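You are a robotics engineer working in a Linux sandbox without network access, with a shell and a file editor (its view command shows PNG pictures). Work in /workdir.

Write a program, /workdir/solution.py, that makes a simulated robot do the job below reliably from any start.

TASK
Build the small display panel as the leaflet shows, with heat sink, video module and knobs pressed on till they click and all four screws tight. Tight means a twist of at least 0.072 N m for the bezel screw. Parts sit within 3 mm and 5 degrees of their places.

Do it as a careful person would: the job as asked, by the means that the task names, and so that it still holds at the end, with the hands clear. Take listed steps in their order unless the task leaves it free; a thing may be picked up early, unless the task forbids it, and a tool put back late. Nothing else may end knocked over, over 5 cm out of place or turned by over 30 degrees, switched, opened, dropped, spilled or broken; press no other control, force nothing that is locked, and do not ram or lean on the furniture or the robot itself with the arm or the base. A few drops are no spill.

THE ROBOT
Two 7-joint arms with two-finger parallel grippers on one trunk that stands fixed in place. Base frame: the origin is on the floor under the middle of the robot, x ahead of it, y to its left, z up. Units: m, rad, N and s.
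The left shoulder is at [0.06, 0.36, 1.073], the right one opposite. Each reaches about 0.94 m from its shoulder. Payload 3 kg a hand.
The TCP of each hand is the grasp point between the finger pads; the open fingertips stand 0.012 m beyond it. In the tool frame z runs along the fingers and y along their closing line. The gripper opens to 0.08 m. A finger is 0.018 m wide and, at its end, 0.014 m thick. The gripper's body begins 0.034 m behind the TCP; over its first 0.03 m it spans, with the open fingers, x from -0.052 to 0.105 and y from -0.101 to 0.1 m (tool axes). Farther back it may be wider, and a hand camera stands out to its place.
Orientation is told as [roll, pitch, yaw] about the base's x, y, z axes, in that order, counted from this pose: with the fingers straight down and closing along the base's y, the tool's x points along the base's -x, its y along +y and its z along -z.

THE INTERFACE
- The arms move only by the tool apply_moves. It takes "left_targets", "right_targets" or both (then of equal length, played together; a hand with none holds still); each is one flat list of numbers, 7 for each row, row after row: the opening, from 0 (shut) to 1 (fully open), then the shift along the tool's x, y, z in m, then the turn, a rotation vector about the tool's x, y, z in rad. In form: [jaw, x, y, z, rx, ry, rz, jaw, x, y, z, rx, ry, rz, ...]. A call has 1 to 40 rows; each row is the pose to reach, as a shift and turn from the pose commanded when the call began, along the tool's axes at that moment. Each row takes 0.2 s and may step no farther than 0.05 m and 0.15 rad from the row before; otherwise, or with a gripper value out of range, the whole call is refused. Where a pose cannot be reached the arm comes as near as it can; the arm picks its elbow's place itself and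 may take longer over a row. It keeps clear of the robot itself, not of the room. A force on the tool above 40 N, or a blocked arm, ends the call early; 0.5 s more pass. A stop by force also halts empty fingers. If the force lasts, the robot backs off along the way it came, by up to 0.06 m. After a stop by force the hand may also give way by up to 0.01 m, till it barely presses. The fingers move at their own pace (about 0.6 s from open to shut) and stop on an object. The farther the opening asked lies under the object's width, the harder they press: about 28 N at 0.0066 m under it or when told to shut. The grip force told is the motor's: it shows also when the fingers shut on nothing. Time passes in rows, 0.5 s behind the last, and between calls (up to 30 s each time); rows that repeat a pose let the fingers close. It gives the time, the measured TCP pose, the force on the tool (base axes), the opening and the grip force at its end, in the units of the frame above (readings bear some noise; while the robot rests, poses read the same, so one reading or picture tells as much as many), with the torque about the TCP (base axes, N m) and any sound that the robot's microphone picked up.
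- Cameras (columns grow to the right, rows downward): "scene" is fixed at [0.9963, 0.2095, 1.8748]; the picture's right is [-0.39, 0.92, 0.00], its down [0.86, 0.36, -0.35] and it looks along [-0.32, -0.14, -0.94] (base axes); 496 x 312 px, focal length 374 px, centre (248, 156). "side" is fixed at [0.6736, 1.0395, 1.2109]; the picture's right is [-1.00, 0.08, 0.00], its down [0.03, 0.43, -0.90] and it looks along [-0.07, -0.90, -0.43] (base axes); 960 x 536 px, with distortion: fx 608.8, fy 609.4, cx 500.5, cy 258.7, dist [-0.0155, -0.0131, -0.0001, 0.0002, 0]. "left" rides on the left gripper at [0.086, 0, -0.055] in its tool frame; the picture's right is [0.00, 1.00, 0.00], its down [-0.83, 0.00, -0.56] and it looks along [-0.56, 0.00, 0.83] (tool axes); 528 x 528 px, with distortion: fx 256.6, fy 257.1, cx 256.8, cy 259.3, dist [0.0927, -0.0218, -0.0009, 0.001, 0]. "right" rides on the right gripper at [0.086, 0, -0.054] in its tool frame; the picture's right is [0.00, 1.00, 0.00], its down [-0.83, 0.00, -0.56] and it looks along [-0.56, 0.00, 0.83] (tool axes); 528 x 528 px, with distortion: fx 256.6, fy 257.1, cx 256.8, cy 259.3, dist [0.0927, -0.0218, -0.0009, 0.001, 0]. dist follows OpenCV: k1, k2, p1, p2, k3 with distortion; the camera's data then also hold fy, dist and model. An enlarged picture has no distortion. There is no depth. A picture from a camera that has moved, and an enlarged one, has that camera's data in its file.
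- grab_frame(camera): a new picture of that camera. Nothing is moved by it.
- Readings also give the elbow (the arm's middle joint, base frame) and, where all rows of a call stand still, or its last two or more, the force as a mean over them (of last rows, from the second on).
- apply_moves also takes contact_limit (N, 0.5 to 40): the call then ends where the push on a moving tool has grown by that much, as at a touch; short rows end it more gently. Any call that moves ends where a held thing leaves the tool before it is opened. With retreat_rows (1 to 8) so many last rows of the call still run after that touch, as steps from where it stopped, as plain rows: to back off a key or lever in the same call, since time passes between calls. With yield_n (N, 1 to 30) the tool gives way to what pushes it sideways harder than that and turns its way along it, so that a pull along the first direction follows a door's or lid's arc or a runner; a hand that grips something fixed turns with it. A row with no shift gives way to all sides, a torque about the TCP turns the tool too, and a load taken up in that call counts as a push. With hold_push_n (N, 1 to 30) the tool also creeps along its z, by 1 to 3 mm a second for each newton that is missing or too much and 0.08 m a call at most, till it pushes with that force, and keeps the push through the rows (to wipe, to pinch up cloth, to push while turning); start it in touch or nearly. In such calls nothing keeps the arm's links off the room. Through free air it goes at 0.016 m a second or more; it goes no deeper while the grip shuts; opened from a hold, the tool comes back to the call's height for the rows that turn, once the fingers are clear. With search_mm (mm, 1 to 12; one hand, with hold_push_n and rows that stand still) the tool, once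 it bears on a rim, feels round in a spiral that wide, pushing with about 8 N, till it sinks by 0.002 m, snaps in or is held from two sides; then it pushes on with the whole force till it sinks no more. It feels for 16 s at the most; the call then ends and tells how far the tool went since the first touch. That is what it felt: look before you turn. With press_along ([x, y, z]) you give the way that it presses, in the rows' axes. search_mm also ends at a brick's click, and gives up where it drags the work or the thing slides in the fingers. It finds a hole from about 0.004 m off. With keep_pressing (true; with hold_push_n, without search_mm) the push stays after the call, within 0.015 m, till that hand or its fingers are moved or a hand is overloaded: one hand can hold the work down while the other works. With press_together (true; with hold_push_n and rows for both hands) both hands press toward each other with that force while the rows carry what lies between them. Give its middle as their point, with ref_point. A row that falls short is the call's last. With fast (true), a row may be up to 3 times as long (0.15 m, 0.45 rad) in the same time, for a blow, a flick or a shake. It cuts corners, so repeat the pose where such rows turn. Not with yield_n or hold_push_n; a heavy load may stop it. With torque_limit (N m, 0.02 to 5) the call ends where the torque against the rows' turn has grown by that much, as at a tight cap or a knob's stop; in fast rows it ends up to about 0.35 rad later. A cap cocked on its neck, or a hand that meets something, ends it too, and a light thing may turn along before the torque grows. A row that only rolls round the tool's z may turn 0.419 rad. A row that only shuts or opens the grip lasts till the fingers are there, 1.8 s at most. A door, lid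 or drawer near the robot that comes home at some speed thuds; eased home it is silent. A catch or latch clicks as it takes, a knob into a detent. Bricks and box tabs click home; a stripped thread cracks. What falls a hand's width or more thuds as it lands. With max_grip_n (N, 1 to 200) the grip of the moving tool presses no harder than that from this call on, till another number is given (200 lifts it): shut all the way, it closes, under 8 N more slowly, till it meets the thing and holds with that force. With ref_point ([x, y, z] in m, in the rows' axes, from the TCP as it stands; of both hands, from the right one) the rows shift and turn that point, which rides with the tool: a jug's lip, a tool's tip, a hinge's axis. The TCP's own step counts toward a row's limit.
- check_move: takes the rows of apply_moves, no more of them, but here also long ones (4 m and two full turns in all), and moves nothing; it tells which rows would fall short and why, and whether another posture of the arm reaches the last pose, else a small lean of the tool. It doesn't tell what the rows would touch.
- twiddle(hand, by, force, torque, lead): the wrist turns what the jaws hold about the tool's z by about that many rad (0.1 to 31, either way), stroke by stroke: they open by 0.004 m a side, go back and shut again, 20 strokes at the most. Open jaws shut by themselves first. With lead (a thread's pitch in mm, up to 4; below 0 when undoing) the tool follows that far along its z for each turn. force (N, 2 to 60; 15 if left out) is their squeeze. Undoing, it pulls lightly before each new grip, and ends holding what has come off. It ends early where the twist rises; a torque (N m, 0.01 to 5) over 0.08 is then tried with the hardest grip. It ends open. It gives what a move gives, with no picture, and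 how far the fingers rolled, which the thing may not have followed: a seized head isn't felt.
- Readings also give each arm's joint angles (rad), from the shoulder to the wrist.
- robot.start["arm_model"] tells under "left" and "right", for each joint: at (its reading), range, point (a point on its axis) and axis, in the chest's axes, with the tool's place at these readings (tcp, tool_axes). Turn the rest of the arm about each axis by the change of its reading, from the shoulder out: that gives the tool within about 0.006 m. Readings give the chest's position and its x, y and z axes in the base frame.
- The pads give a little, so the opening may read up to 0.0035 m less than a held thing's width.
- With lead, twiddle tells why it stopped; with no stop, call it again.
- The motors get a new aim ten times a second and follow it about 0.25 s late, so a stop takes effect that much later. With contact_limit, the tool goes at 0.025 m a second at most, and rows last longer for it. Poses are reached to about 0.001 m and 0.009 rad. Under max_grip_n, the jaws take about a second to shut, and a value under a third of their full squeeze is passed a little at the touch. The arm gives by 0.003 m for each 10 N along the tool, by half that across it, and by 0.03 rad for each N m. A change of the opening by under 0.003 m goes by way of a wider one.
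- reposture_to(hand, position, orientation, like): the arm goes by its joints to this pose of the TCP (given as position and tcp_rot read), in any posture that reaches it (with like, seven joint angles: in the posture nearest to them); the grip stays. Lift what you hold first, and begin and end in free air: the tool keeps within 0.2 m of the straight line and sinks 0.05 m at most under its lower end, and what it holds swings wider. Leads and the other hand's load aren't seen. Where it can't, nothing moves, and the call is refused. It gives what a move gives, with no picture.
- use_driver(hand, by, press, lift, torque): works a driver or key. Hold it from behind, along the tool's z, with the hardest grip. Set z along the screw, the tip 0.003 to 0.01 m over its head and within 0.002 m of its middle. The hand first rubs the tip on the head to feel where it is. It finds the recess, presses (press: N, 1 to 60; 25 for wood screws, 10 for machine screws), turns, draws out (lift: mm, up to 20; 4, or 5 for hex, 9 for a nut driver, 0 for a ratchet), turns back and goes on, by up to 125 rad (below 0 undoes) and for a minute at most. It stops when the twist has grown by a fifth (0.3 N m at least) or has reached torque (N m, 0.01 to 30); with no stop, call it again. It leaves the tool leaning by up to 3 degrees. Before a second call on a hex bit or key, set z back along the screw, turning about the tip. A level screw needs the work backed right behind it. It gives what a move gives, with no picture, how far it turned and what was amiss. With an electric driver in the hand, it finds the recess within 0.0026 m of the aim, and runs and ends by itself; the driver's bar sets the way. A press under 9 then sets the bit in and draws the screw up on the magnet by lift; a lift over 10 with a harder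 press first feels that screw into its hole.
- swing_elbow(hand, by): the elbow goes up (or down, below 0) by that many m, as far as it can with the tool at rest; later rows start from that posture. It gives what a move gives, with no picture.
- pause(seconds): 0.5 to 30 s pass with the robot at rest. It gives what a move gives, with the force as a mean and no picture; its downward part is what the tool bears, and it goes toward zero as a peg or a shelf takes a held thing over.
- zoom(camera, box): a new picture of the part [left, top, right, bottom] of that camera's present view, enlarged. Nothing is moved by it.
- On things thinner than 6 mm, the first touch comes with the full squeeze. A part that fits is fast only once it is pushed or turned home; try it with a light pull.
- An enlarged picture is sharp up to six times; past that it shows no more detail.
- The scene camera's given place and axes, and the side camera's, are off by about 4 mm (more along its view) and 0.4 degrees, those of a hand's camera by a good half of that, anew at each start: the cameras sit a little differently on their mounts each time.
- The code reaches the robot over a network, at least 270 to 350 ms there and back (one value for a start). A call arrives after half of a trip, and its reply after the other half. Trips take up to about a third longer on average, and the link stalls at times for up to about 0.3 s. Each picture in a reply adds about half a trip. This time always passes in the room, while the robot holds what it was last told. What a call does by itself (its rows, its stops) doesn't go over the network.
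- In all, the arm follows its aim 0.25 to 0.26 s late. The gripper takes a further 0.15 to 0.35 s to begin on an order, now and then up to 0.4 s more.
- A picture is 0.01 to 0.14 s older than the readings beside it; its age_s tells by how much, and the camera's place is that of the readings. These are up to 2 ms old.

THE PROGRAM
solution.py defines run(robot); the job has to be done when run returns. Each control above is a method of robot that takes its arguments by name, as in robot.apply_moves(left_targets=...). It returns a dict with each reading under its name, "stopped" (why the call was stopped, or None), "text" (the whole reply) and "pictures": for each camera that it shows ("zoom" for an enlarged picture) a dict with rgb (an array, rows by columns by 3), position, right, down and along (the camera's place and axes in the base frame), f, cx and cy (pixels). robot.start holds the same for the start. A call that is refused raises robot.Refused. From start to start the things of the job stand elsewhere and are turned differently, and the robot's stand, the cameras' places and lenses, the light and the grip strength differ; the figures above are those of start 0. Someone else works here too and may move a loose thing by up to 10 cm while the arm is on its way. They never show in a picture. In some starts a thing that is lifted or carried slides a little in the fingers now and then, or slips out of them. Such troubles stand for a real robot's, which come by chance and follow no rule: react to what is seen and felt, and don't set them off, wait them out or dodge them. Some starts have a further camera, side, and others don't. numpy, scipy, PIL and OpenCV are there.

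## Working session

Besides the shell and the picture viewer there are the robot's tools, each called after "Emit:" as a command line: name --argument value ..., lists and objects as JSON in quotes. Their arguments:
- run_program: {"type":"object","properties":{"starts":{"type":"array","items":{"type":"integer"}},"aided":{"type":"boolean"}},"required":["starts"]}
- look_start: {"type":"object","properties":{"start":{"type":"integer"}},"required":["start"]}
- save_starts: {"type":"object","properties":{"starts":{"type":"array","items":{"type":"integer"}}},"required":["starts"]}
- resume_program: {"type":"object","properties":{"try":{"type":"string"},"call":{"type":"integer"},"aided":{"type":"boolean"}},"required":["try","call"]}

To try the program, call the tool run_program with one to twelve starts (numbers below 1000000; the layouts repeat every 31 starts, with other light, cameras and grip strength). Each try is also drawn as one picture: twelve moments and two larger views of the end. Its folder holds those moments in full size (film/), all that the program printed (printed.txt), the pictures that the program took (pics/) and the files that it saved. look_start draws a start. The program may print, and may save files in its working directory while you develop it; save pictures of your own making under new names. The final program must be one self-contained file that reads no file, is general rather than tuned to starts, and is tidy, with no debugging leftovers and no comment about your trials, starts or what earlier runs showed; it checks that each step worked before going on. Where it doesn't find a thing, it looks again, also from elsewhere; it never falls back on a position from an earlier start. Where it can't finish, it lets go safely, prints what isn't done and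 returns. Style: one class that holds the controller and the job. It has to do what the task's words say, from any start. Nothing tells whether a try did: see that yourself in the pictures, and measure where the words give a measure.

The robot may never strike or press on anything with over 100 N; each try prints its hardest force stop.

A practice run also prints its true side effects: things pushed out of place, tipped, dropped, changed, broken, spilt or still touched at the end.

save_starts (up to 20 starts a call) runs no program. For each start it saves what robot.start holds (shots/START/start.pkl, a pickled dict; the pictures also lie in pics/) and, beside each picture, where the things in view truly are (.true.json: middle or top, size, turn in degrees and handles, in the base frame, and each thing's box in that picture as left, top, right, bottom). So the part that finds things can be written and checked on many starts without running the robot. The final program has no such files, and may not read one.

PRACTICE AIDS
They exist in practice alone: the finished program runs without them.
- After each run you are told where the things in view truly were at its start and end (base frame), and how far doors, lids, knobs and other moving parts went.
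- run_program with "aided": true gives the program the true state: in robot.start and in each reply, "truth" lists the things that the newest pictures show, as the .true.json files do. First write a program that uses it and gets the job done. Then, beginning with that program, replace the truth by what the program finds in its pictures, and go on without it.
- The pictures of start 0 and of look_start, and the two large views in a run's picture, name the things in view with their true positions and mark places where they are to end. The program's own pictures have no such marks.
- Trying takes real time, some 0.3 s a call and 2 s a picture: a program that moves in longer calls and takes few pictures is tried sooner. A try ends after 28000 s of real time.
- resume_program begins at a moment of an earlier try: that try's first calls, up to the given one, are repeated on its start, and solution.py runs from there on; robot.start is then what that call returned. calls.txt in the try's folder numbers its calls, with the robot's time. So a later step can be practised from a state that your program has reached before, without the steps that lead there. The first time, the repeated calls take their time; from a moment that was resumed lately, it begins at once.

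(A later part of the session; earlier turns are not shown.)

Emit:
run_program --starts '[0,2,9]' --aided true

```text
start 0: the program ran to its end; ended at 552 s after 282 calls; force stops 0; side effects: none; picture: runs/023_start0/film.png
truly, at the start (base frame, m): main board middle [0.611, 0.381, 0.758], turned -98.0 degrees; round speaker middle [0.551, -0.069, 0.747], turned -165.0 degrees; display module middle [0.69, 0.371, 0.758], turned -98.0 degrees; panel bezel middle [0.83, 0.459, 0.762], turned -84.0 degrees; heat sink middle [0.561, -0.269, 0.752], turned -49.0 degrees; video module middle [0.631, -0.03, 0.747], turned -123.0 degrees; bezel screw middle [0.701, -0.425, 0.748], turned -65.0 degrees; bezel screw middle [0.557, 0.061, 0.748], turned 27.0 degrees; bezel screw middle [0.73, -0.394, 0.748], turned -153.0 degrees; bezel screw middle [0.554, -0.379, 0.748], turned 143.0 degrees; control knob middle [0.693, -0.285, 0.76], turned 97.0 degrees; control knob middle [0.628, -0.463, 0.749], turned -59.0 degrees; display rest middle [0.65, 0.376, 0.746], turned -98.0 degrees; small parts board middle [0.657, -0.224, 0.745], turned -83.0 degrees; panel housing middle [0.745, 0.09, 0.784], turned -90.0 degrees; electric cross screwdriver middle [0.864, -0.252, 0.899], turned -71.0 degrees
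truly, at the end (base frame, m): main board middle [0.745, 0.112, 0.768], turned -90.0 degrees; round speaker middle [0.744, 0.04, 0.765], turned -155.0 degrees; display module middle [0.744, 0.09, 0.789], turned -90.0 degrees; panel bezel middle [0.815, 0.28, 0.784], turned -84.0 degrees; heat sink middle [0.745, 0.13, 0.774], turned -180.0 degrees; video module middle [0.745, 0.089, 0.772], turned -90.0 degrees; bezel screw middle [0.701, -0.425, 0.748], turned -65.0 degrees; bezel screw middle [0.557, 0.061, 0.748], turned 27.0 degrees; bezel screw middle [0.73, -0.394, 0.748], turned -153.0 degrees; bezel screw middle [0.554, -0.379, 0.748], turned 143.0 degrees; control knob middle [0.693, -0.285, 0.76], turned 97.0 degrees; control knob middle [0.628, -0.463, 0.749], turned -59.0 degrees; display rest middle [0.65, 0.376, 0.746], turned -98.0 degrees; panel housing middle [0.744, 0.091, 0.784], turned -90.0 degrees; bezel rest middle [0.83, 0.459, 0.749], turned -84.0 degrees; leaflet middle [0.995, 0.086, 0.873], turned -104.0 degrees
truly, parts that move: way bar (green end pushed in: it drives in; red: o slides from -5 (shut) to 5 (open) mm: 5 at the start, 5 to 5 on the way, 5 at the end; electric cross screwdriver shaft turns from 0 (shut) to 360 (open) degrees: 0 at the start, 0 to 0 on the way, 0 at the end
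ft w56 cost 0.0 pick [ -0.2  -0.1 -53.3] put [ -0.   -0.  -23.2] cpu 0
 251  481    .mv left 4 z 767.1 F [0.  0.3 0.5] w 62.7   
 252  487 close_on w 55.4 hover q0.97 e7.2 [0.00 -0.00 0.14|-0.1 -0.0 0.0] off [-0.00 -0.09 0.64|0.0 -0.2 -0.0] cpu 0
 256  494 check_hold q0.91 e6.4 [0.21 0.35 -0.68|-0.6 0.0 0.0] T-err [-0.4  0.  -1.4] tilt 0 foot 806 cpu 0
 257  494 gauge housing left q0.92 e4.4 (745.5 88.7 754.0 y-89.8 t0.0) cpu 0
 259  497    .mv left 3 z 804.1 F [ 0.2  1.  -0.8] w 55.4  stopped in row 4 (left hand): the force on the tool changed by as much as was asked; the commanded pose now li 
 260  498    .mv left 8 3 z 797.0 F [ 2.  -0.6 -0.7] w 55.4  stopped in row 8 (left hand): it sank and bears again, or is held from two sides; the commanded pose is now th 
 268  522 look display left q0.98 e10.2 rel (-1.0 -1.7 29.0 y-0.1 t0.3) T-err [-0.1 -0.2 -1.3] tilt 0 foot 784 cpu 1
 268  522 install ('display', '=========', 'saved 268') cpu 3
 274  533 look bezel left q0.94 e11.2 rel (-369.8 85.1 5.5 y-174.1 t0.5) T-err [-0.6 -0.1  0.5] tilt 0 foot 759 cpu 2
 274  533 plan left w33 cost 0.0 pick [ -0.    0.5 -46.3] put [ -0.   -0.  -21.9] cpu 0
 278  538    .mv left 4 z 772.8 F [-0.1  0.1 -0.3] w 39.7   
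 279  544 close_on w 33.5 hover q0.91 e7.2 [-0.00 -0.00 -0.08|-0.1 0.1 -0.0] off [-0.26 -0.68 0.21|0.0 -0.1 0.1] cpu 0
 282  546    .mv left z 873.5 F [0.6 0.8 0.1] w 0.0  stopped in row 17 (left hand): the held thing left the tool; the commanded pose is now the measured one 
 282  551 !! install the bezel slipped out of the fingers
se) if direct else ()))
    ~~~~~~~~^^^^^^^^^^^^^^^^^^^^^^^^^^^^^^^^^^^^^^^^^^^^^^^^^^^^^^^^^^^^^^^^^^^^^^^^
  File "solution.py", line 1055, in put
    self.travel(hand, shifted(target @ inv(part.held), (entry + 14) * Z))
    ~~~~~~~~~~~^^^^^^^^^^^^^^^^^^^^^^^^^^^^^^^^^^^^^^^^^^^^^^^^^^^^^^^^^^
  File "solution.py", line 809, in travel
    self.follow(hand, self.route(hand, goal))
    ~~~~~~~~~~~^^^^^^^^^^^^^^^^^^^^^^^^^^^^^^
  File "solution.py", line 804, in follow
    stopped = any(self.send(hand, leg) for leg in np.array_split(way, len(way) // 20 + 1))
  File "solution.py", line 804, in <genexpr>
    stopped = any(self.send(hand, leg) for leg in np.array_split(way, len(way) // 20 + 1))
                  ~~~~~~~~~^^^^^^^^^^^
  File "solution.py", line 756, in send
    raise RuntimeError(f"the {load.kind} slipped out of the fingers")
RuntimeError: the bezel slipped out of the fingers

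 282  551 END pictures 71 real 640 cpu 46

start 2: the program ran to its end; ended at 733 s after 421 calls; force stops 0; side effects: none; picture: runs/023_start2/film.png
truly, at the start (base frame, m): main board middle [0.56, 0.25, 0.758], turned -96.0 degrees; round speaker middle [0.511, -0.254, 0.747], turned 87.0 degrees; display module middle [0.639, 0.242, 0.758], turned -96.0 degrees; panel bezel middle [0.803, 0.295, 0.762], turned -100.0 degrees; heat sink middle [0.577, -0.22, 0.746], turned -115.0 degrees; video module middle [0.512, -0.546, 0.747], turned -161.0 degrees; bezel screw middle [0.52, -0.069, 0.748], turned 70.0 degrees; bezel screw middle [0.536, -0.148, 0.748], turned 48.0 degrees; bezel screw middle [0.592, -0.093, 0.748], turned 96.0 degrees; bezel screw middle [0.481, -0.385, 0.748], turned 177.0 degrees; control knob middle [0.666, -0.299, 0.76], turned -18.0 degrees; control knob middle [0.716, -0.531, 0.749], turned -173.0 degrees; display rest middle [0.599, 0.246, 0.746], turned -96.0 degrees; bezel rest middle [0.803, 0.295, 0.749], turned -100.0 degrees; small parts board middle [0.605, -0.39, 0.745], turned -90.0 degrees; electric cross screwdriver middle [0.831, -0.341, 0.899], turned -75.0 degrees
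truly, at the end (base frame, m): main board middle [0.696, -0.038, 0.768], turned -90.0 degrees; round speaker middle [0.696, -0.111, 0.765], turned 94.0 degrees; display module middle [0.695, -0.06, 0.789], turned -90.0 degrees; panel bezel middle [0.695, -0.06, 0.797], turned -90.0 degrees; heat sink middle [0.696, -0.02, 0.774], turned -90.0 degrees; video module middle [0.696, -0.061, 0.772], turned -90.0 degrees; bezel screw middle [0.653, 0.05, 0.801], turned 64.0 degrees; bezel screw middle [0.737, -0.169, 0.801], turned 66.0 degrees; bezel screw middle [0.653, -0.168, 0.801], turned 146.0 degrees; bezel screw middle [0.737, 0.049, 0.801], turned -147.0 degrees; control knob middle [0.695, 0.039, 0.811], turned 7.0 degrees; control knob middle [0.695, -0.157, 0.811], turned -146.0 degrees; panel housing middle [0.695, -0.059, 0.784], turned -90.0 degrees; electric cross screwdriver middle [0.831, -0.341, 0.899], turned -75.0 degrees; cross screwdriver middle [0.736, -0.338, 0.755], turned -89.0 degrees; way bar (green end pushed in: it drives in; red: o middle [0.826, -0.342, 0.848], slid to 0.005 (shut -0.005, open 0.005)
truly, parts that move: way bar (green end pushed in: it drives in; red: o slides from -5 (shut) to 5 (open) mm: 5 at the start, 5 to 5 on the way, 5 at the end; electric cross screwdriver shaft turns from 0 (shut) to 360 (open) degrees: 0 at the start, 0 to 0 on the way, 0 at the end
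89 e4.6 [0.44 0.09 0.08|-1.1 0.3 -4.7] T-err [0.8 1.  0.5] tilt 1 foot 813 cpu 0
 356  625 gauge bezel right q0.90 e4.5 (695.8 -59.9 754.0 y-90.4 t0.0) cpu 0
 358  627    .mv right 3 z 817.0 F [-0.6 -0.5  0.5] w 7.8  stopped in row 7 (right hand): the force on the tool changed by as much as was asked; the commanded pose now l 
 366  639 look screw right q0.82 e5.6 rel (-108.6 42.0 39.2 y88.0 t3.2) T-err [ 0.2  0.6 -0. ] tilt 0 foot 793 cpu 1
 366  639 install ('screw', '=========', 'saved 366') cpu 3
 372  650 look knob right q0.87 e5.4 rel (239.1 -27.5 -4.6 y95.8 t0.6) T-err [ 0.6  0.1 -1.6] tilt 0 foot 751 cpu 1
 372  650 plan right w30 cost 0.0 pick [ 0.6  0.1 -0.4] put [ 0.  -0.  -2.4] cpu 0
 376  654    .mv right 4 z 769.2 F [-0.5  0.  -0.6] w 36.8   
 377  659 close_on w 28.5 hover q0.94 e4.5 [-0.00 -0.03 -0.00|-0.2 0.0 -4.9] off [0.23 -0.54 0.41|0.1 -0.1 -0.1] cpu 0
 381  665 check_hold q0.89 e4.0 [0.19 -0.04 -1.15|0.5 -0.2 5.7] T-err [ 0.7 -0.1 -2.1] tilt 1 foot 832 cpu 0
 382  665 gauge bezel right q0.97 e5.9 (695.0 -60.3 754.0 y-90.3 t0.0) cpu 0
 384  668    .mv right 3 z 820.4 F [ 0.   2.1 -1.8] w 28.5 snap stopped in row 16 (right hand): the force on the tool changed by as much as was asked; the commanded pose now  
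 385  672    .mv right 18 z 820.3 F [-9.7 -4.1 19.4] w 28.5   
 393  685 look knob right q0.86 e5.3 rel (-98.3 0.1 46.9 y158.8 t0.9) T-err [ 0.8 -0.  -1.1] tilt 0 foot 802 cpu 1
 393  685 install ('knob', '=========', 'saved 393') cpu 2
 400  698 look knob right q0.94 e5.9 rel (470.6 23.5 -15.3 y93.6 t0.3) T-err [ 0.1  0.  -1.3] tilt 0 foot 740 cpu 1
 400  698 plan right w30 cost 0.0 pick [-0.3  0.2  2.9] put [ 0.  -0.  -2.9] cpu 0
 404  702    .mv right 4 z 758.2 F [ 0.1  0.  -0.1] w 37.4   
 405  707 close_on w 28.8 hover q0.98 e4.7 [0.00 0.01 0.03|0.0 -0.0 0.4] off [0.66 0.41 1.42|0.3 0.1 0.0] cpu 0
 409  713 check_hold q0.84 e3.5 [-0.52 -0.58 -0.57|0.1 -0.8 -7.2] T-err [-0.1 -0.3 -1.1] tilt 0 foot 828 cpu 0
 410  713 gauge bezel right q0.72 e4.4 (695.2 -59.8 754.0 y-90.4 t0.0) cpu 0
 412  716    .mv right 3 z 833.0 F [-1.6  0.1  0.3] w 28.8  stopped in row 7 (right hand): the force on the tool changed by as much as was asked; the commanded pose now l 
 413  718    .mv right 18 z 821.7 F [-7.9 -3.5 17.7] w 28.8 snap  
 421  732 look knob right q0.82 e4.9 rel (97.6 1.6 46.8 y88.5 t1.0) T-err [ 1.  -0.2 -1.2] tilt 0 foot 802 cpu 1
 421  732 install ('knob', '=========', 'saved 421') cpu 2
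 421  732 END pictures 110 real 931 cpu 56

start 9: the program ran to its end; ended at 253 s after 137 calls; force stops 0; side effects: none; picture: runs/023_start9/film.png
truly, at the start (base frame, m): main board middle [0.508, 0.35, 0.758], turned -87.0 degrees; round speaker middle [0.446, -0.28, 0.747], turned -78.0 degrees; display module middle [0.588, 0.355, 0.758], turned -87.0 degrees; panel bezel middle [0.733, 0.306, 0.762], turned -81.0 degrees; heat sink middle [0.488, -0.524, 0.746], turned -106.0 degrees; video module middle [0.703, -0.539, 0.747], turned -74.0 degrees; bezel screw middle [0.755, -0.106, 0.748], turned 29.0 degrees; bezel screw middle [0.455, -0.402, 0.748], turned 100.0 degrees; bezel screw middle [0.451, -0.349, 0.748], turned 66.0 degrees; bezel screw middle [0.447, -0.469, 0.748], turned -52.0 degrees; control knob middle [0.482, -0.173, 0.749], turned -83.0 degrees; control knob middle [0.505, -0.257, 0.76], turned 172.0 degrees; electric cross screwdriver middle [0.782, -0.187, 0.899], turned -90.0 degrees; display rest middle [0.548, 0.352, 0.746], turned -87.0 degrees; small parts board middle [0.561, -0.341, 0.745], turned -89.0 degrees; way bar (green end pushed in: it drives in; red: o middle [0.777, -0.187, 0.848], slid to 0.005 (shut -0.005, open 0.005)
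truly, at the end (base frame, m): main board middle [0.645, 0.013, 0.768], turned -90.0 degrees; round speaker middle [0.446, -0.28, 0.747], turned -78.0 degrees; display module middle [0.588, 0.355, 0.758], turned -87.0 degrees; panel bezel middle [0.733, 0.306, 0.762], turned -81.0 degrees; heat sink middle [0.487, -0.614, 0.746], turned -105.0 degrees; video module middle [0.703, -0.539, 0.747], turned -74.0 degrees; bezel screw middle [0.755, -0.106, 0.748], turned 29.0 degrees; bezel screw middle [0.455, -0.402, 0.748], turned 100.0 degrees; bezel screw middle [0.451, -0.349, 0.748], turned 66.0 degrees; bezel screw middle [0.447, -0.469, 0.748], turned -52.0 degrees; control knob middle [0.482, -0.173, 0.749], turned -83.0 degrees; control knob middle [0.505, -0.257, 0.76], turned 172.0 degrees; small parts board middle [0.561, -0.341, 0.745], turned -89.0 degrees; cross screwdriver middle [0.706, -0.323, 0.755], turned -93.0 degrees; display rest middle [0.548, 0.352, 0.746], turned -87.0 degrees; way bar (green end pushed in: it drives in; red: o middle [0.777, -0.187, 0.848], slid to 0.005 (shut -0.005, open 0.005)
truly, parts that move: way bar (green end pushed in: it drives in; red: o slides from -5 (shut) to 5 (open) mm: 5 at the start, 5 to 5 on the way, 5 at the end; electric cross screwdriver shaft turns from 0 (shut) to 360 (open) degrees: 0 at the start, 0 to 0 on the way, 0 at the end
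 (702.5 -538.9 740.1 y106.0 t0.2) cpu 1
  79  146 identify sink q0.98 e7.6 (488.6 -523.9 739.4 y74.6 t1.0) cpu 1
  80  146 identify screw q0.77 e3.8 (447.0 -469.2 741.9 y2.9 t0.5) cpu 1
  81  146 identify screw q0.71 e3.3 (454.2 -403.7 742.2 y-1.4 t0.7) cpu 1
  84  153 identify screw q0.79 e4.0 (450.9 -349.8 741.7 y-3.8 t0.2) cpu 1
  85  153 identify speaker q0.94 e5.3 (445.5 -281.3 741.7 y-2.5 t0.3) cpu 1
  88  159 identify knob q0.69 e2.1 (506.7 -251.6 743.5 y-3.7 t4.4) cpu 1
  91  163 identify knob q0.93 e4.5 (481.8 -174.3 740.0 y0.8 t0.5) cpu 1
  95  171 identify screw q0.88 e4.9 (754.8 -105.6 741.2 y3.1 t0.7) cpu 1
  95  171 survey ([], 'saved 95') cpu 20
 104  189 look board left q0.97 e10.2 rel (-359.9 -136.6 -1.8 y3.3 t0.3) T-err [-0.7 -0.1 -0.7] tilt 0 foot 753 cpu 1
 104  189 plan left w54 cost 0.0 pick [ -0.3   0.  -40.2] put [ -0.   -0.  -14.1] cpu 0
 108  193    .mv left 4 z 761.8 F [ 0.9 -0.4  0. ] w 61.0   
 109  199 close_on w 52.9 hover q0.97 e7.3 [0.01 -0.01 0.03|-0.1 -0.1 0.1] off [-0.14 -0.75 -0.08|0.2 0.4 -0.2] cpu 0
 114  208 check_hold q0.93 e6.7 [0.32 -0.78 -0.27|0.4 -0.2 -0.2] T-err [ 0.4 -0.8 -1.3] tilt 1 foot 803 cpu 0
 115  208 gauge housing left q0.85 e5.7 (644.5 -9.7 754.1 y-89.8 t0.0) cpu 0
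 117  211    .mv left 3 z 771.8 F [0.  0.5 0.2] w 52.9  stopped in row 27 (left hand): the force on the tool changed by as much as was asked; the commanded pose now l 
 125  228 look board left q0.95 e9.4 rel (-22.1 0.0 8.3 y0.0 t0.4) T-err [-0.5 -0.6 -0.6] tilt 0 foot 763 cpu 1
 125  228 install ('board', '=========', 'saved 125') cpu 3
 134  245 look sink right q0.99 e10.6 rel (513.9 -157.3 -14.4 y164.3 t0.2) T-err [ 0.6 -0.   0.2] tilt 0 foot 740 cpu 2
 134  245 plan right w30 cost 0.0 pick [ -0.   -0.2 -39.6] put [ 0.   0.  11.4] cpu 0
 137  251 !! install the sink has moved
Traceback (most recent call last):
  File "solution.py", line 1181, in run
    try: _main(b)
         ~~~~~^^^
  File "solution.py", line 1171, in _main
    def _main(b): b.build()
                  ~~~~~~~^^
  File "solution.py", line 1095, in build
    self.install(kind, seat)
    ~~~~~~~~~~~~^^^^^^^^^^^^
  File "solution.py", line 1133, in g
    try: r = f(self, *a, **k)
             ~^^^^^^^^^^^^^^^
  File "solution.py", line 1083, in install
    self.pick(part, plan)
    ~~~~~~~~~^^^^^^^^^^^^
  File "solution.py", line 1026, in pick
    raise RuntimeError(f"the {part.kind} has moved")
RuntimeError: the sink has moved

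 137  251 END pictures 37 real 288 cpu 29
```

```bash
cd /workdir; ls; ls src dev runs; wc -l src/*.py; cat src/a_geometry.py src/b_shapes.py
```

```text
dev
pics
runs
shots
solution.py
src
start0
dev:
ba.py
base.py
base2.py
big_bezel.pkl
big_board.pkl
big_display.pkl
big_holder.pkl
big_leaflet.pkl
big_rest.pkl
big_screwdriver.pkl
big_tray.pkl
cal.pkl
cal0.npy
cal0.py
data.py
harness.py
hooks.py
lib.py
mk.py
mont.py
t1.py
t2.py
t3.py
t4.py
t5.py
t6.py
t7.py
truth.py
vis.py

runs:
002_start0
003_start0
004_start0
005_start0
006_start0
007_start0
008_start0
009_start0
010_start0
011_start0
012_start0
013_start0
014_start0
015_start0
016_start0
017_start0
018_start11
018_start5
019_start0
019_start1
019_start2
019_start3
019_start4
019_start5
019_start6
019_start7
019_start8
019_start9
020_start10
020_start11
020_start12
020_start13
020_start14
020_start15
020_start16
020_start17
020_start18
020_start19
021_start0
022_start0
023_start0
023_start2
023_start9

src:
a_geometry.py
b_shapes.py
c_vision.py
d_planning.py
e_builder.py
  117 src/a_geometry.py
  141 src/b_shapes.py
  272 src/c_vision.py
  145 src/d_planning.py
  424 src/e_builder.py
 1099 total
"""Builds the small display panel with two arms, guided by the hand cameras.

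Lengths are in mm and angles in degrees; only the calls to the robot use m and rad.
A pose is a 4x4 matrix. The frame of a thing lies in the middle of its underside.
"""
from itertools import combinations, product
from types import SimpleNamespace as Record

import cv2
import numpy as np
from numpy.lib.stride_tricks import sliding_window_view
from numpy.linalg import inv, norm
from scipy.ndimage import gaussian_filter1d
from scipy.optimize import least_squares
from scipy.spatial.transform import Rotation

# ---------------------------------------------------------------- geometry

X, Y, Z = np.eye(3)
HANDS = ("left", "right")


def pose(x=0.0, y=0.0, z=0.0, yaw=0.0, pitch=0.0, roll=0.0):
    frame = np.eye(4)
    frame[:3, :3] = Rotation.from_euler("xyz", [roll, pitch, yaw], degrees=True).as_matrix()
    frame[:3, 3] = x, y, z
    return frame


def shifted(frame, by):
    frame = frame.copy()
    frame[:3, 3] += by
    return frame


def nudged(frame, step):
    """The frame shifted by step[:3] and turned about its origin by the vector step[3:] (rad)."""
    frame = shifted(frame, step[:3])
    frame[:3, :3] = Rotation.from_rotvec(step[3:]).as_matrix() @ frame[:3, :3]
    return frame


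def difference(frame, other):
    """The step that nudges frame to other."""
    turn = Rotation.from_matrix(other[:3, :3] @ frame[:3, :3].T).as_rotvec()
    return np.r_[other[:3, 3] - frame[:3, 3], turn]


def between(frame, other, shift, turn):
    """Poses from frame (left out) to other, at most shift mm and turn degrees apart."""
    step = difference(frame, other)
    count = int(np.ceil(max(norm(step[:3]) / shift, np.degrees(norm(step[3:])) / turn, 1)))
    return [nudged(frame, step * (i + 1) / count) for i in range(count)]


def carry(frame, points):
    return np.asarray(points, float) @ frame[:3, :3].T + frame[:3, 3]


def unit(vector):
    return vector / (norm(vector, axis=-1, keepdims=True) + 1e-12)


def heading(degrees):
    return X * np.cos(np.radians(degrees)) + Y * np.sin(np.radians(degrees))


def bearing(vector):
    return np.degrees(np.arctan2(vector[1], vector[0]))


def angle(one, other):
    return np.degrees(np.arccos(np.clip(unit(one) @ unit(other), -1, 1)))


def tilt(frame):
    return angle(frame[:3, 2], Z)


def block(half_x, half_y, foot, top, x=0.0, y=0.0, corner=0.0):
    """A solid: an upright box with rounded corners."""
    return [x, y, (foot + top) / 2, half_x, half_y, (top - foot) / 2, corner]


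def post(radius, foot, top, x=0.0, y=0.0):
    return block(radius, radius, foot, top, x, y, radius)


def gap(points, solids):
    """Signed distance of each point from the nearest solid."""
    over = np.abs(points[..., None, :] - solids[:, :3]) - solids[:, 3:6]
    a, b, up = over[..., 0] + solids[:, 6], over[..., 1] + solids[:, 6], over[..., 2]
    side = np.hypot(a.clip(0), b.clip(0)) + np.maximum(a, b).clip(None, 0) - solids[:, 6]
    return (np.hypot(side.clip(0), up.clip(0)) + np.maximum(side, up).clip(None, 0)).min(-1)


def distance(thing, points, limit):
    """Signed distance of each point from a thing, or limit where that is less."""
    form, local = thing.form, carry(inv(thing.pose), points)
    near = ((local > form.low - limit) & (local < form.high + limit)).all(-1)
    distances = np.full(near.shape, float(limit))
    if near.any():
        distances[near] = gap(local[near], form.solids).clip(None, limit)
    return distances


def skin(solid):
    """Points spread along the edges of a solid."""
    half, corner = solid[3:6], solid[6]
    spacing = np.clip(half.max() / 4, 3, 12)
    lines = [np.linspace(-h, h, int(np.ceil(2 * h / spacing)) + 1) for h in half]
    grid = np.stack(np.meshgrid(*lines), -1).reshape(-1, 3)
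    grid = grid[(np.abs(grid) > half - 1e-6).sum(1) > 1]
    core = grid[:, :2].clip(corner - half[:2], half[:2] - corner)
    out = grid[:, :2] - core
    grid[:, :2] = core + unit(out) * norm(out, axis=1, keepdims=True).clip(0, corner)
    return grid + solid[:3]


# ---------------------------------------------------------------- what things look like
# An edge sample holds its place, tangent and outward direction, the normals of the two faces
# that meet in it (for edges that show only as an outline), and the colour on its inner side.

ANY, LIGHT, BLUE, GREEN = range(4)
DARK, WARM, RED = -LIGHT, -BLUE, -GREEN


def sample(place, tangent, outward, colour, other_face=None):
    faces = np.zeros(6) if other_face is None else np.r_[outward, other_face]
    outward = outward if other_face is None else outward + other_face
    return np.r_[place, tangent, outward * (-1 if colour < 0 else 1), faces, abs(colour)]


def circle(radius, z, colour, count, x=0.0, y=0.0, face=None):
    return [sample([x, y, z] + radius * heading(a), heading(a + 90), heading(a), colour, face)
            for a in np.arange(count) * 360 / count]


def rectangle(half_x, half_y, z, colour, spacing, x=0.0, y=0.0, corner=0.0, face=None):
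    samples = []
    for a in (0, 90, 180, 270):
        away, half = (half_y, half_x - corner) if a % 180 else (half_x, half_y - corner)
        count = max(1, round(2 * half / spacing))
        for along in (2 * np.arange(count) + 1 - count) * half / count:
            place = [x, y, z] + away * heading(a) + along * heading(a + 90)
            samples.append(sample(place, heading(a + 90), heading(a), colour, face))
    return samples


def outline(solid, colour, spacing, fillet=0.0, ends=(Z, -Z)):
    """The edges of a solid that can make up its silhouette."""
    x, y, z, half_x, half_y, half_z, corner = solid
    cut, samples = 0.27 * fillet, []
    for face in ends:
        level = z + face[2] * (half_z - cut)
        if corner == half_x:
            samples += circle(corner - cut, level, colour, round(6.3 * corner / spacing), x, y, face)
        else:
            samples += rectangle(half_x - cut, half_y - cut, level, colour, spacing, x, y, corner, face)
    count, step = max(1, round(2 * (half_z - fillet) / spacing)), 15 if corner else 90
    for a, i in product(np.arange(step / 2, 360, step), range(count)):
        core = np.sign(heading(a)) * [half_x - corner, half_y - corner, 0]
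        place = [x, y, z + (2 * i + 1 - count) * (half_z - fillet) / count] + core + corner * heading(a)
        samples.append(sample(place, Z, heading(a - step / 2), colour, heading(a + step / 2)))
    return samples


def shape(solids, edges=(), grain=1.0, fold=1):
    """grain: mm per cell when searching; fold: like positions in a turn, 0 for a round thing."""
    solids = np.array(solids, float)
    low, high = (solids[:, :3] - solids[:, 3:6]).min(0), (solids[:, :3] + solids[:, 3:6]).max(0)
    return Record(solids=solids, edges=np.array(edges), grain=grain, fold=fold, low=low, high=high,
                  middle=(low + high) / 2, radius=norm(high - low) / 2, skin=np.vstack([skin(s) for s in solids]))


BENCH = 740.0
PLATES = ("tray", "rest")
HOLES = [(109, -42), (109, 42), (-109, -42), (-109, 42)]
SHAFTS = [(-98, 0), (98, 0)]


def small_shapes():
    body, cap = post(14.68, 2.2, 13.4), post(14.47, 13.4, 18)
    knob = shape([post(14.7, 0, 18)], outline(body, DARK, 3, ends=[-Z]) + outline(cap, ANY, 2.5, ends=[Z])
                 + circle(14.47, 13.4, LIGHT, 48, face=-Z), 0.8, 0)
    speaker = shape([post(17, 0, 15)], outline(post(16.9, 0.1, 15), ANY, 3) + circle(15.4, 15, DARK, 48), 0.6, 0)
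    body, plug = block(12.9, 19.9, 5.3, 12.85, corner=1), block(4, 14, 0, 14)
    video = shape([body, plug], outline(body, BLUE, 3) + rectangle(8.04, 13.05, 14, WARM, 2), 1.2, 2)
    pins = [edge for x, y in product(np.linspace(-13.58, 13.58, 6), repeat=2)
            for edge in rectangle(1.42, 1.42, 13, LIGHT, 3, x, y)]
    sink = shape([block(15, 15, 0, 13)], pins + rectangle(14.8, 14.8, 0.2, ANY, 2.5, face=-Z), 0.6, 4)
    head, shank = post(4.5, 11.7, 14), post(2.43, 0.8, 11.7)
    crown = circle(3.62, 15.7, LIGHT, 24) + circle(2.85, 15.7, DARK, 24)
    screw = shape([head, post(3.6, 14, 15.7), post(2.4, 0, 12)],
                  outline(head, ANY, 0.8) + outline(shank, ANY, 1.2, ends=[-Z]) + crown, 0.3, 0)
    return dict(knob=knob, speaker=speaker, video=video, sink=sink, screw=screw)


def large_shapes():
    plate, socket = block(48, 27, 0, 1.6, corner=2), block(6.57, 16.45, 1.6, 6.1, 23)
    marks = (circle(4, 1.6, WARM, 16, 42, 14) + circle(4, 1.6, WARM, 16, -42, -21)
             + rectangle(11.15, 11.15, 2.8, RED, 4, -18) + outline(socket, LIGHT, 3))
    board = shape([plate, socket, block(1, 17.5, 1.6, 6.1, -1.5), block(1, 17.5, 1.6, 6.1, -34.5),
                   block(3, 13, 1.6, 10, -44, 5)], outline(plate, GREEN, 4) + marks, 1.6)
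    body = block(78, 28, 0, 9.3)
    display = shape([body], outline(body, ANY, 8) + rectangle(76.2, 26.1, 9.3, BLUE, 4), 2, 2)
    bars = [block(125, 16.3, 0, 6, 0, y, 8) for y in (-41.7, 41.7)] + [block(25.2, 50, 0, 6, x) for x in (-99.8, 99.8)]
    trim = rectangle(76.7, 27.7, 6.3, LIGHT, 5, corner=3) + rectangle(74.6, 25.6, 6.3, DARK, 5, corner=1)
    bezel = shape(bars, outline(block(125, 58, 0, 6, corner=12), DARK, 10) + trim, 2.2, 2)
    return dict(board=board, display=display, bezel=bezel)


def housing_shapes():
    walls = [block(120, 1.5, 0, 39, 0, y) for y in (-56.5, 56.5)] + [block(1.5, 53, 0, 39, x) for x in (-123.5, 123.5)]
    inside = ([block(125, 58, 0, 4, corner=12), post(20.5, 0, 9.5, 51)] + [post(7, 0, 38.1, *at) for at in HOLES]
              + [block(4.5, 31.5, 0, 35, x) for x in (-77.3, 77.3)] + [post(3, 0, 60, *at) for at in SHAFTS]
              + [block(8, 8, 0, 33, *at) for at in SHAFTS]
              + [block(1, 3, 0, 30, *at) for at in product((-60, 60), (-52, 52))])
    inserts = [edge for at in HOLES for edge in outline(post(5.5, 38.1, 39, *at), WARM, 1.4)]
    housing = shape(walls + inside, inserts + rectangle(125, 58, 39, DARK, 10, corner=12, face=Z), 1.8, 2)
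    posts = [post(10, 0, 26, *at) for at in [*product((-85, 85), (-68.5, 68.5)), (-135.5, 0), (135.5, 0)]]
    nest = shape([block(125, 87.5, -14, 0, -34), post(87.5, -14, 0, 91.5)] + posts)
    return dict(housing=housing, nest=nest)


def bench_shapes():
    tray, rest, holder = block(110, 80, 0, 11, corner=10), block(100, 80, 0, 4, corner=10), block(52, 35, 0, 70)
    plain = {kind: shape([body], outline(body, DARK, 6), 3, 2)
             for kind, body in dict(tray=tray, rest=rest, holder=holder).items()}
    steps = [block(210, 96 - 7 * i, 0, 20 * i + 20, 0, 7 * i + 1) for i in range(14)]
    leaflet = shape(steps, [edge for edge in rectangle(210, 96, 0, WARM, 5) if edge[1] < 0], 3)
    sections = [(post(2.9, -4, 99), WARM), (post(13.5, 100, 122), WARM), (post(14.5, 122, 142), DARK),
                (post(17, 142, 186), DARK), (post(16.8, 186, 201), WARM)]
    screwdriver = shape([body for body, _ in sections],
                        [edge for body, colour in sections for edge in outline(body, colour, 4)], 3, 0)
    body = block(21, 21, 112, 220, corner=5)
    driver = shape([body, post(15, 86, 112), block(4, 34, 98, 106), post(3.5, 0, 86)], outline(body, BLUE, 4, 4), 1.5, 2)
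    unknown = shape([block(700, 400, -14, 90), block(700, 200, -14, 255, 0, 280)])  # room for what is not yet seen
    return dict(plain, leaflet=leaflet, screwdriver=screwdriver, driver=driver, unknown=unknown)


def robot_shapes():
    finger = shape([block(9, 7, -5, 12.3, 0, 7), block(9.5, 10, -14, -5, 0, 10), block(10.5, 12.8, -33, -14, 0, 12.8)])
    palm = shape([block(26, 102, -45, -31.5), block(34, 104, -105, -45), block(14, 20, -85, -42, -40),
                  block(21, 16, -95, -47, 89), block(20, 16, -110, -62, 50), post(52, -270, -105)])
    return dict(finger=finger, palm=palm, forearm=shape([post(62, -55, 250)]))


SHAPES = {**small_shapes(), **large_shapes(), **housing_shapes(), **bench_shapes(), **robot_shapes()}


def make_thing(kind, frame):
    """hand and held: who holds it, and its pose in that tool's frame."""
    return Record(kind=kind, form=SHAPES[kind], pose=frame, hand=None, held=None, fitted=False)


def middle(thing):
    return carry(thing.pose, thing.form.middle)
```

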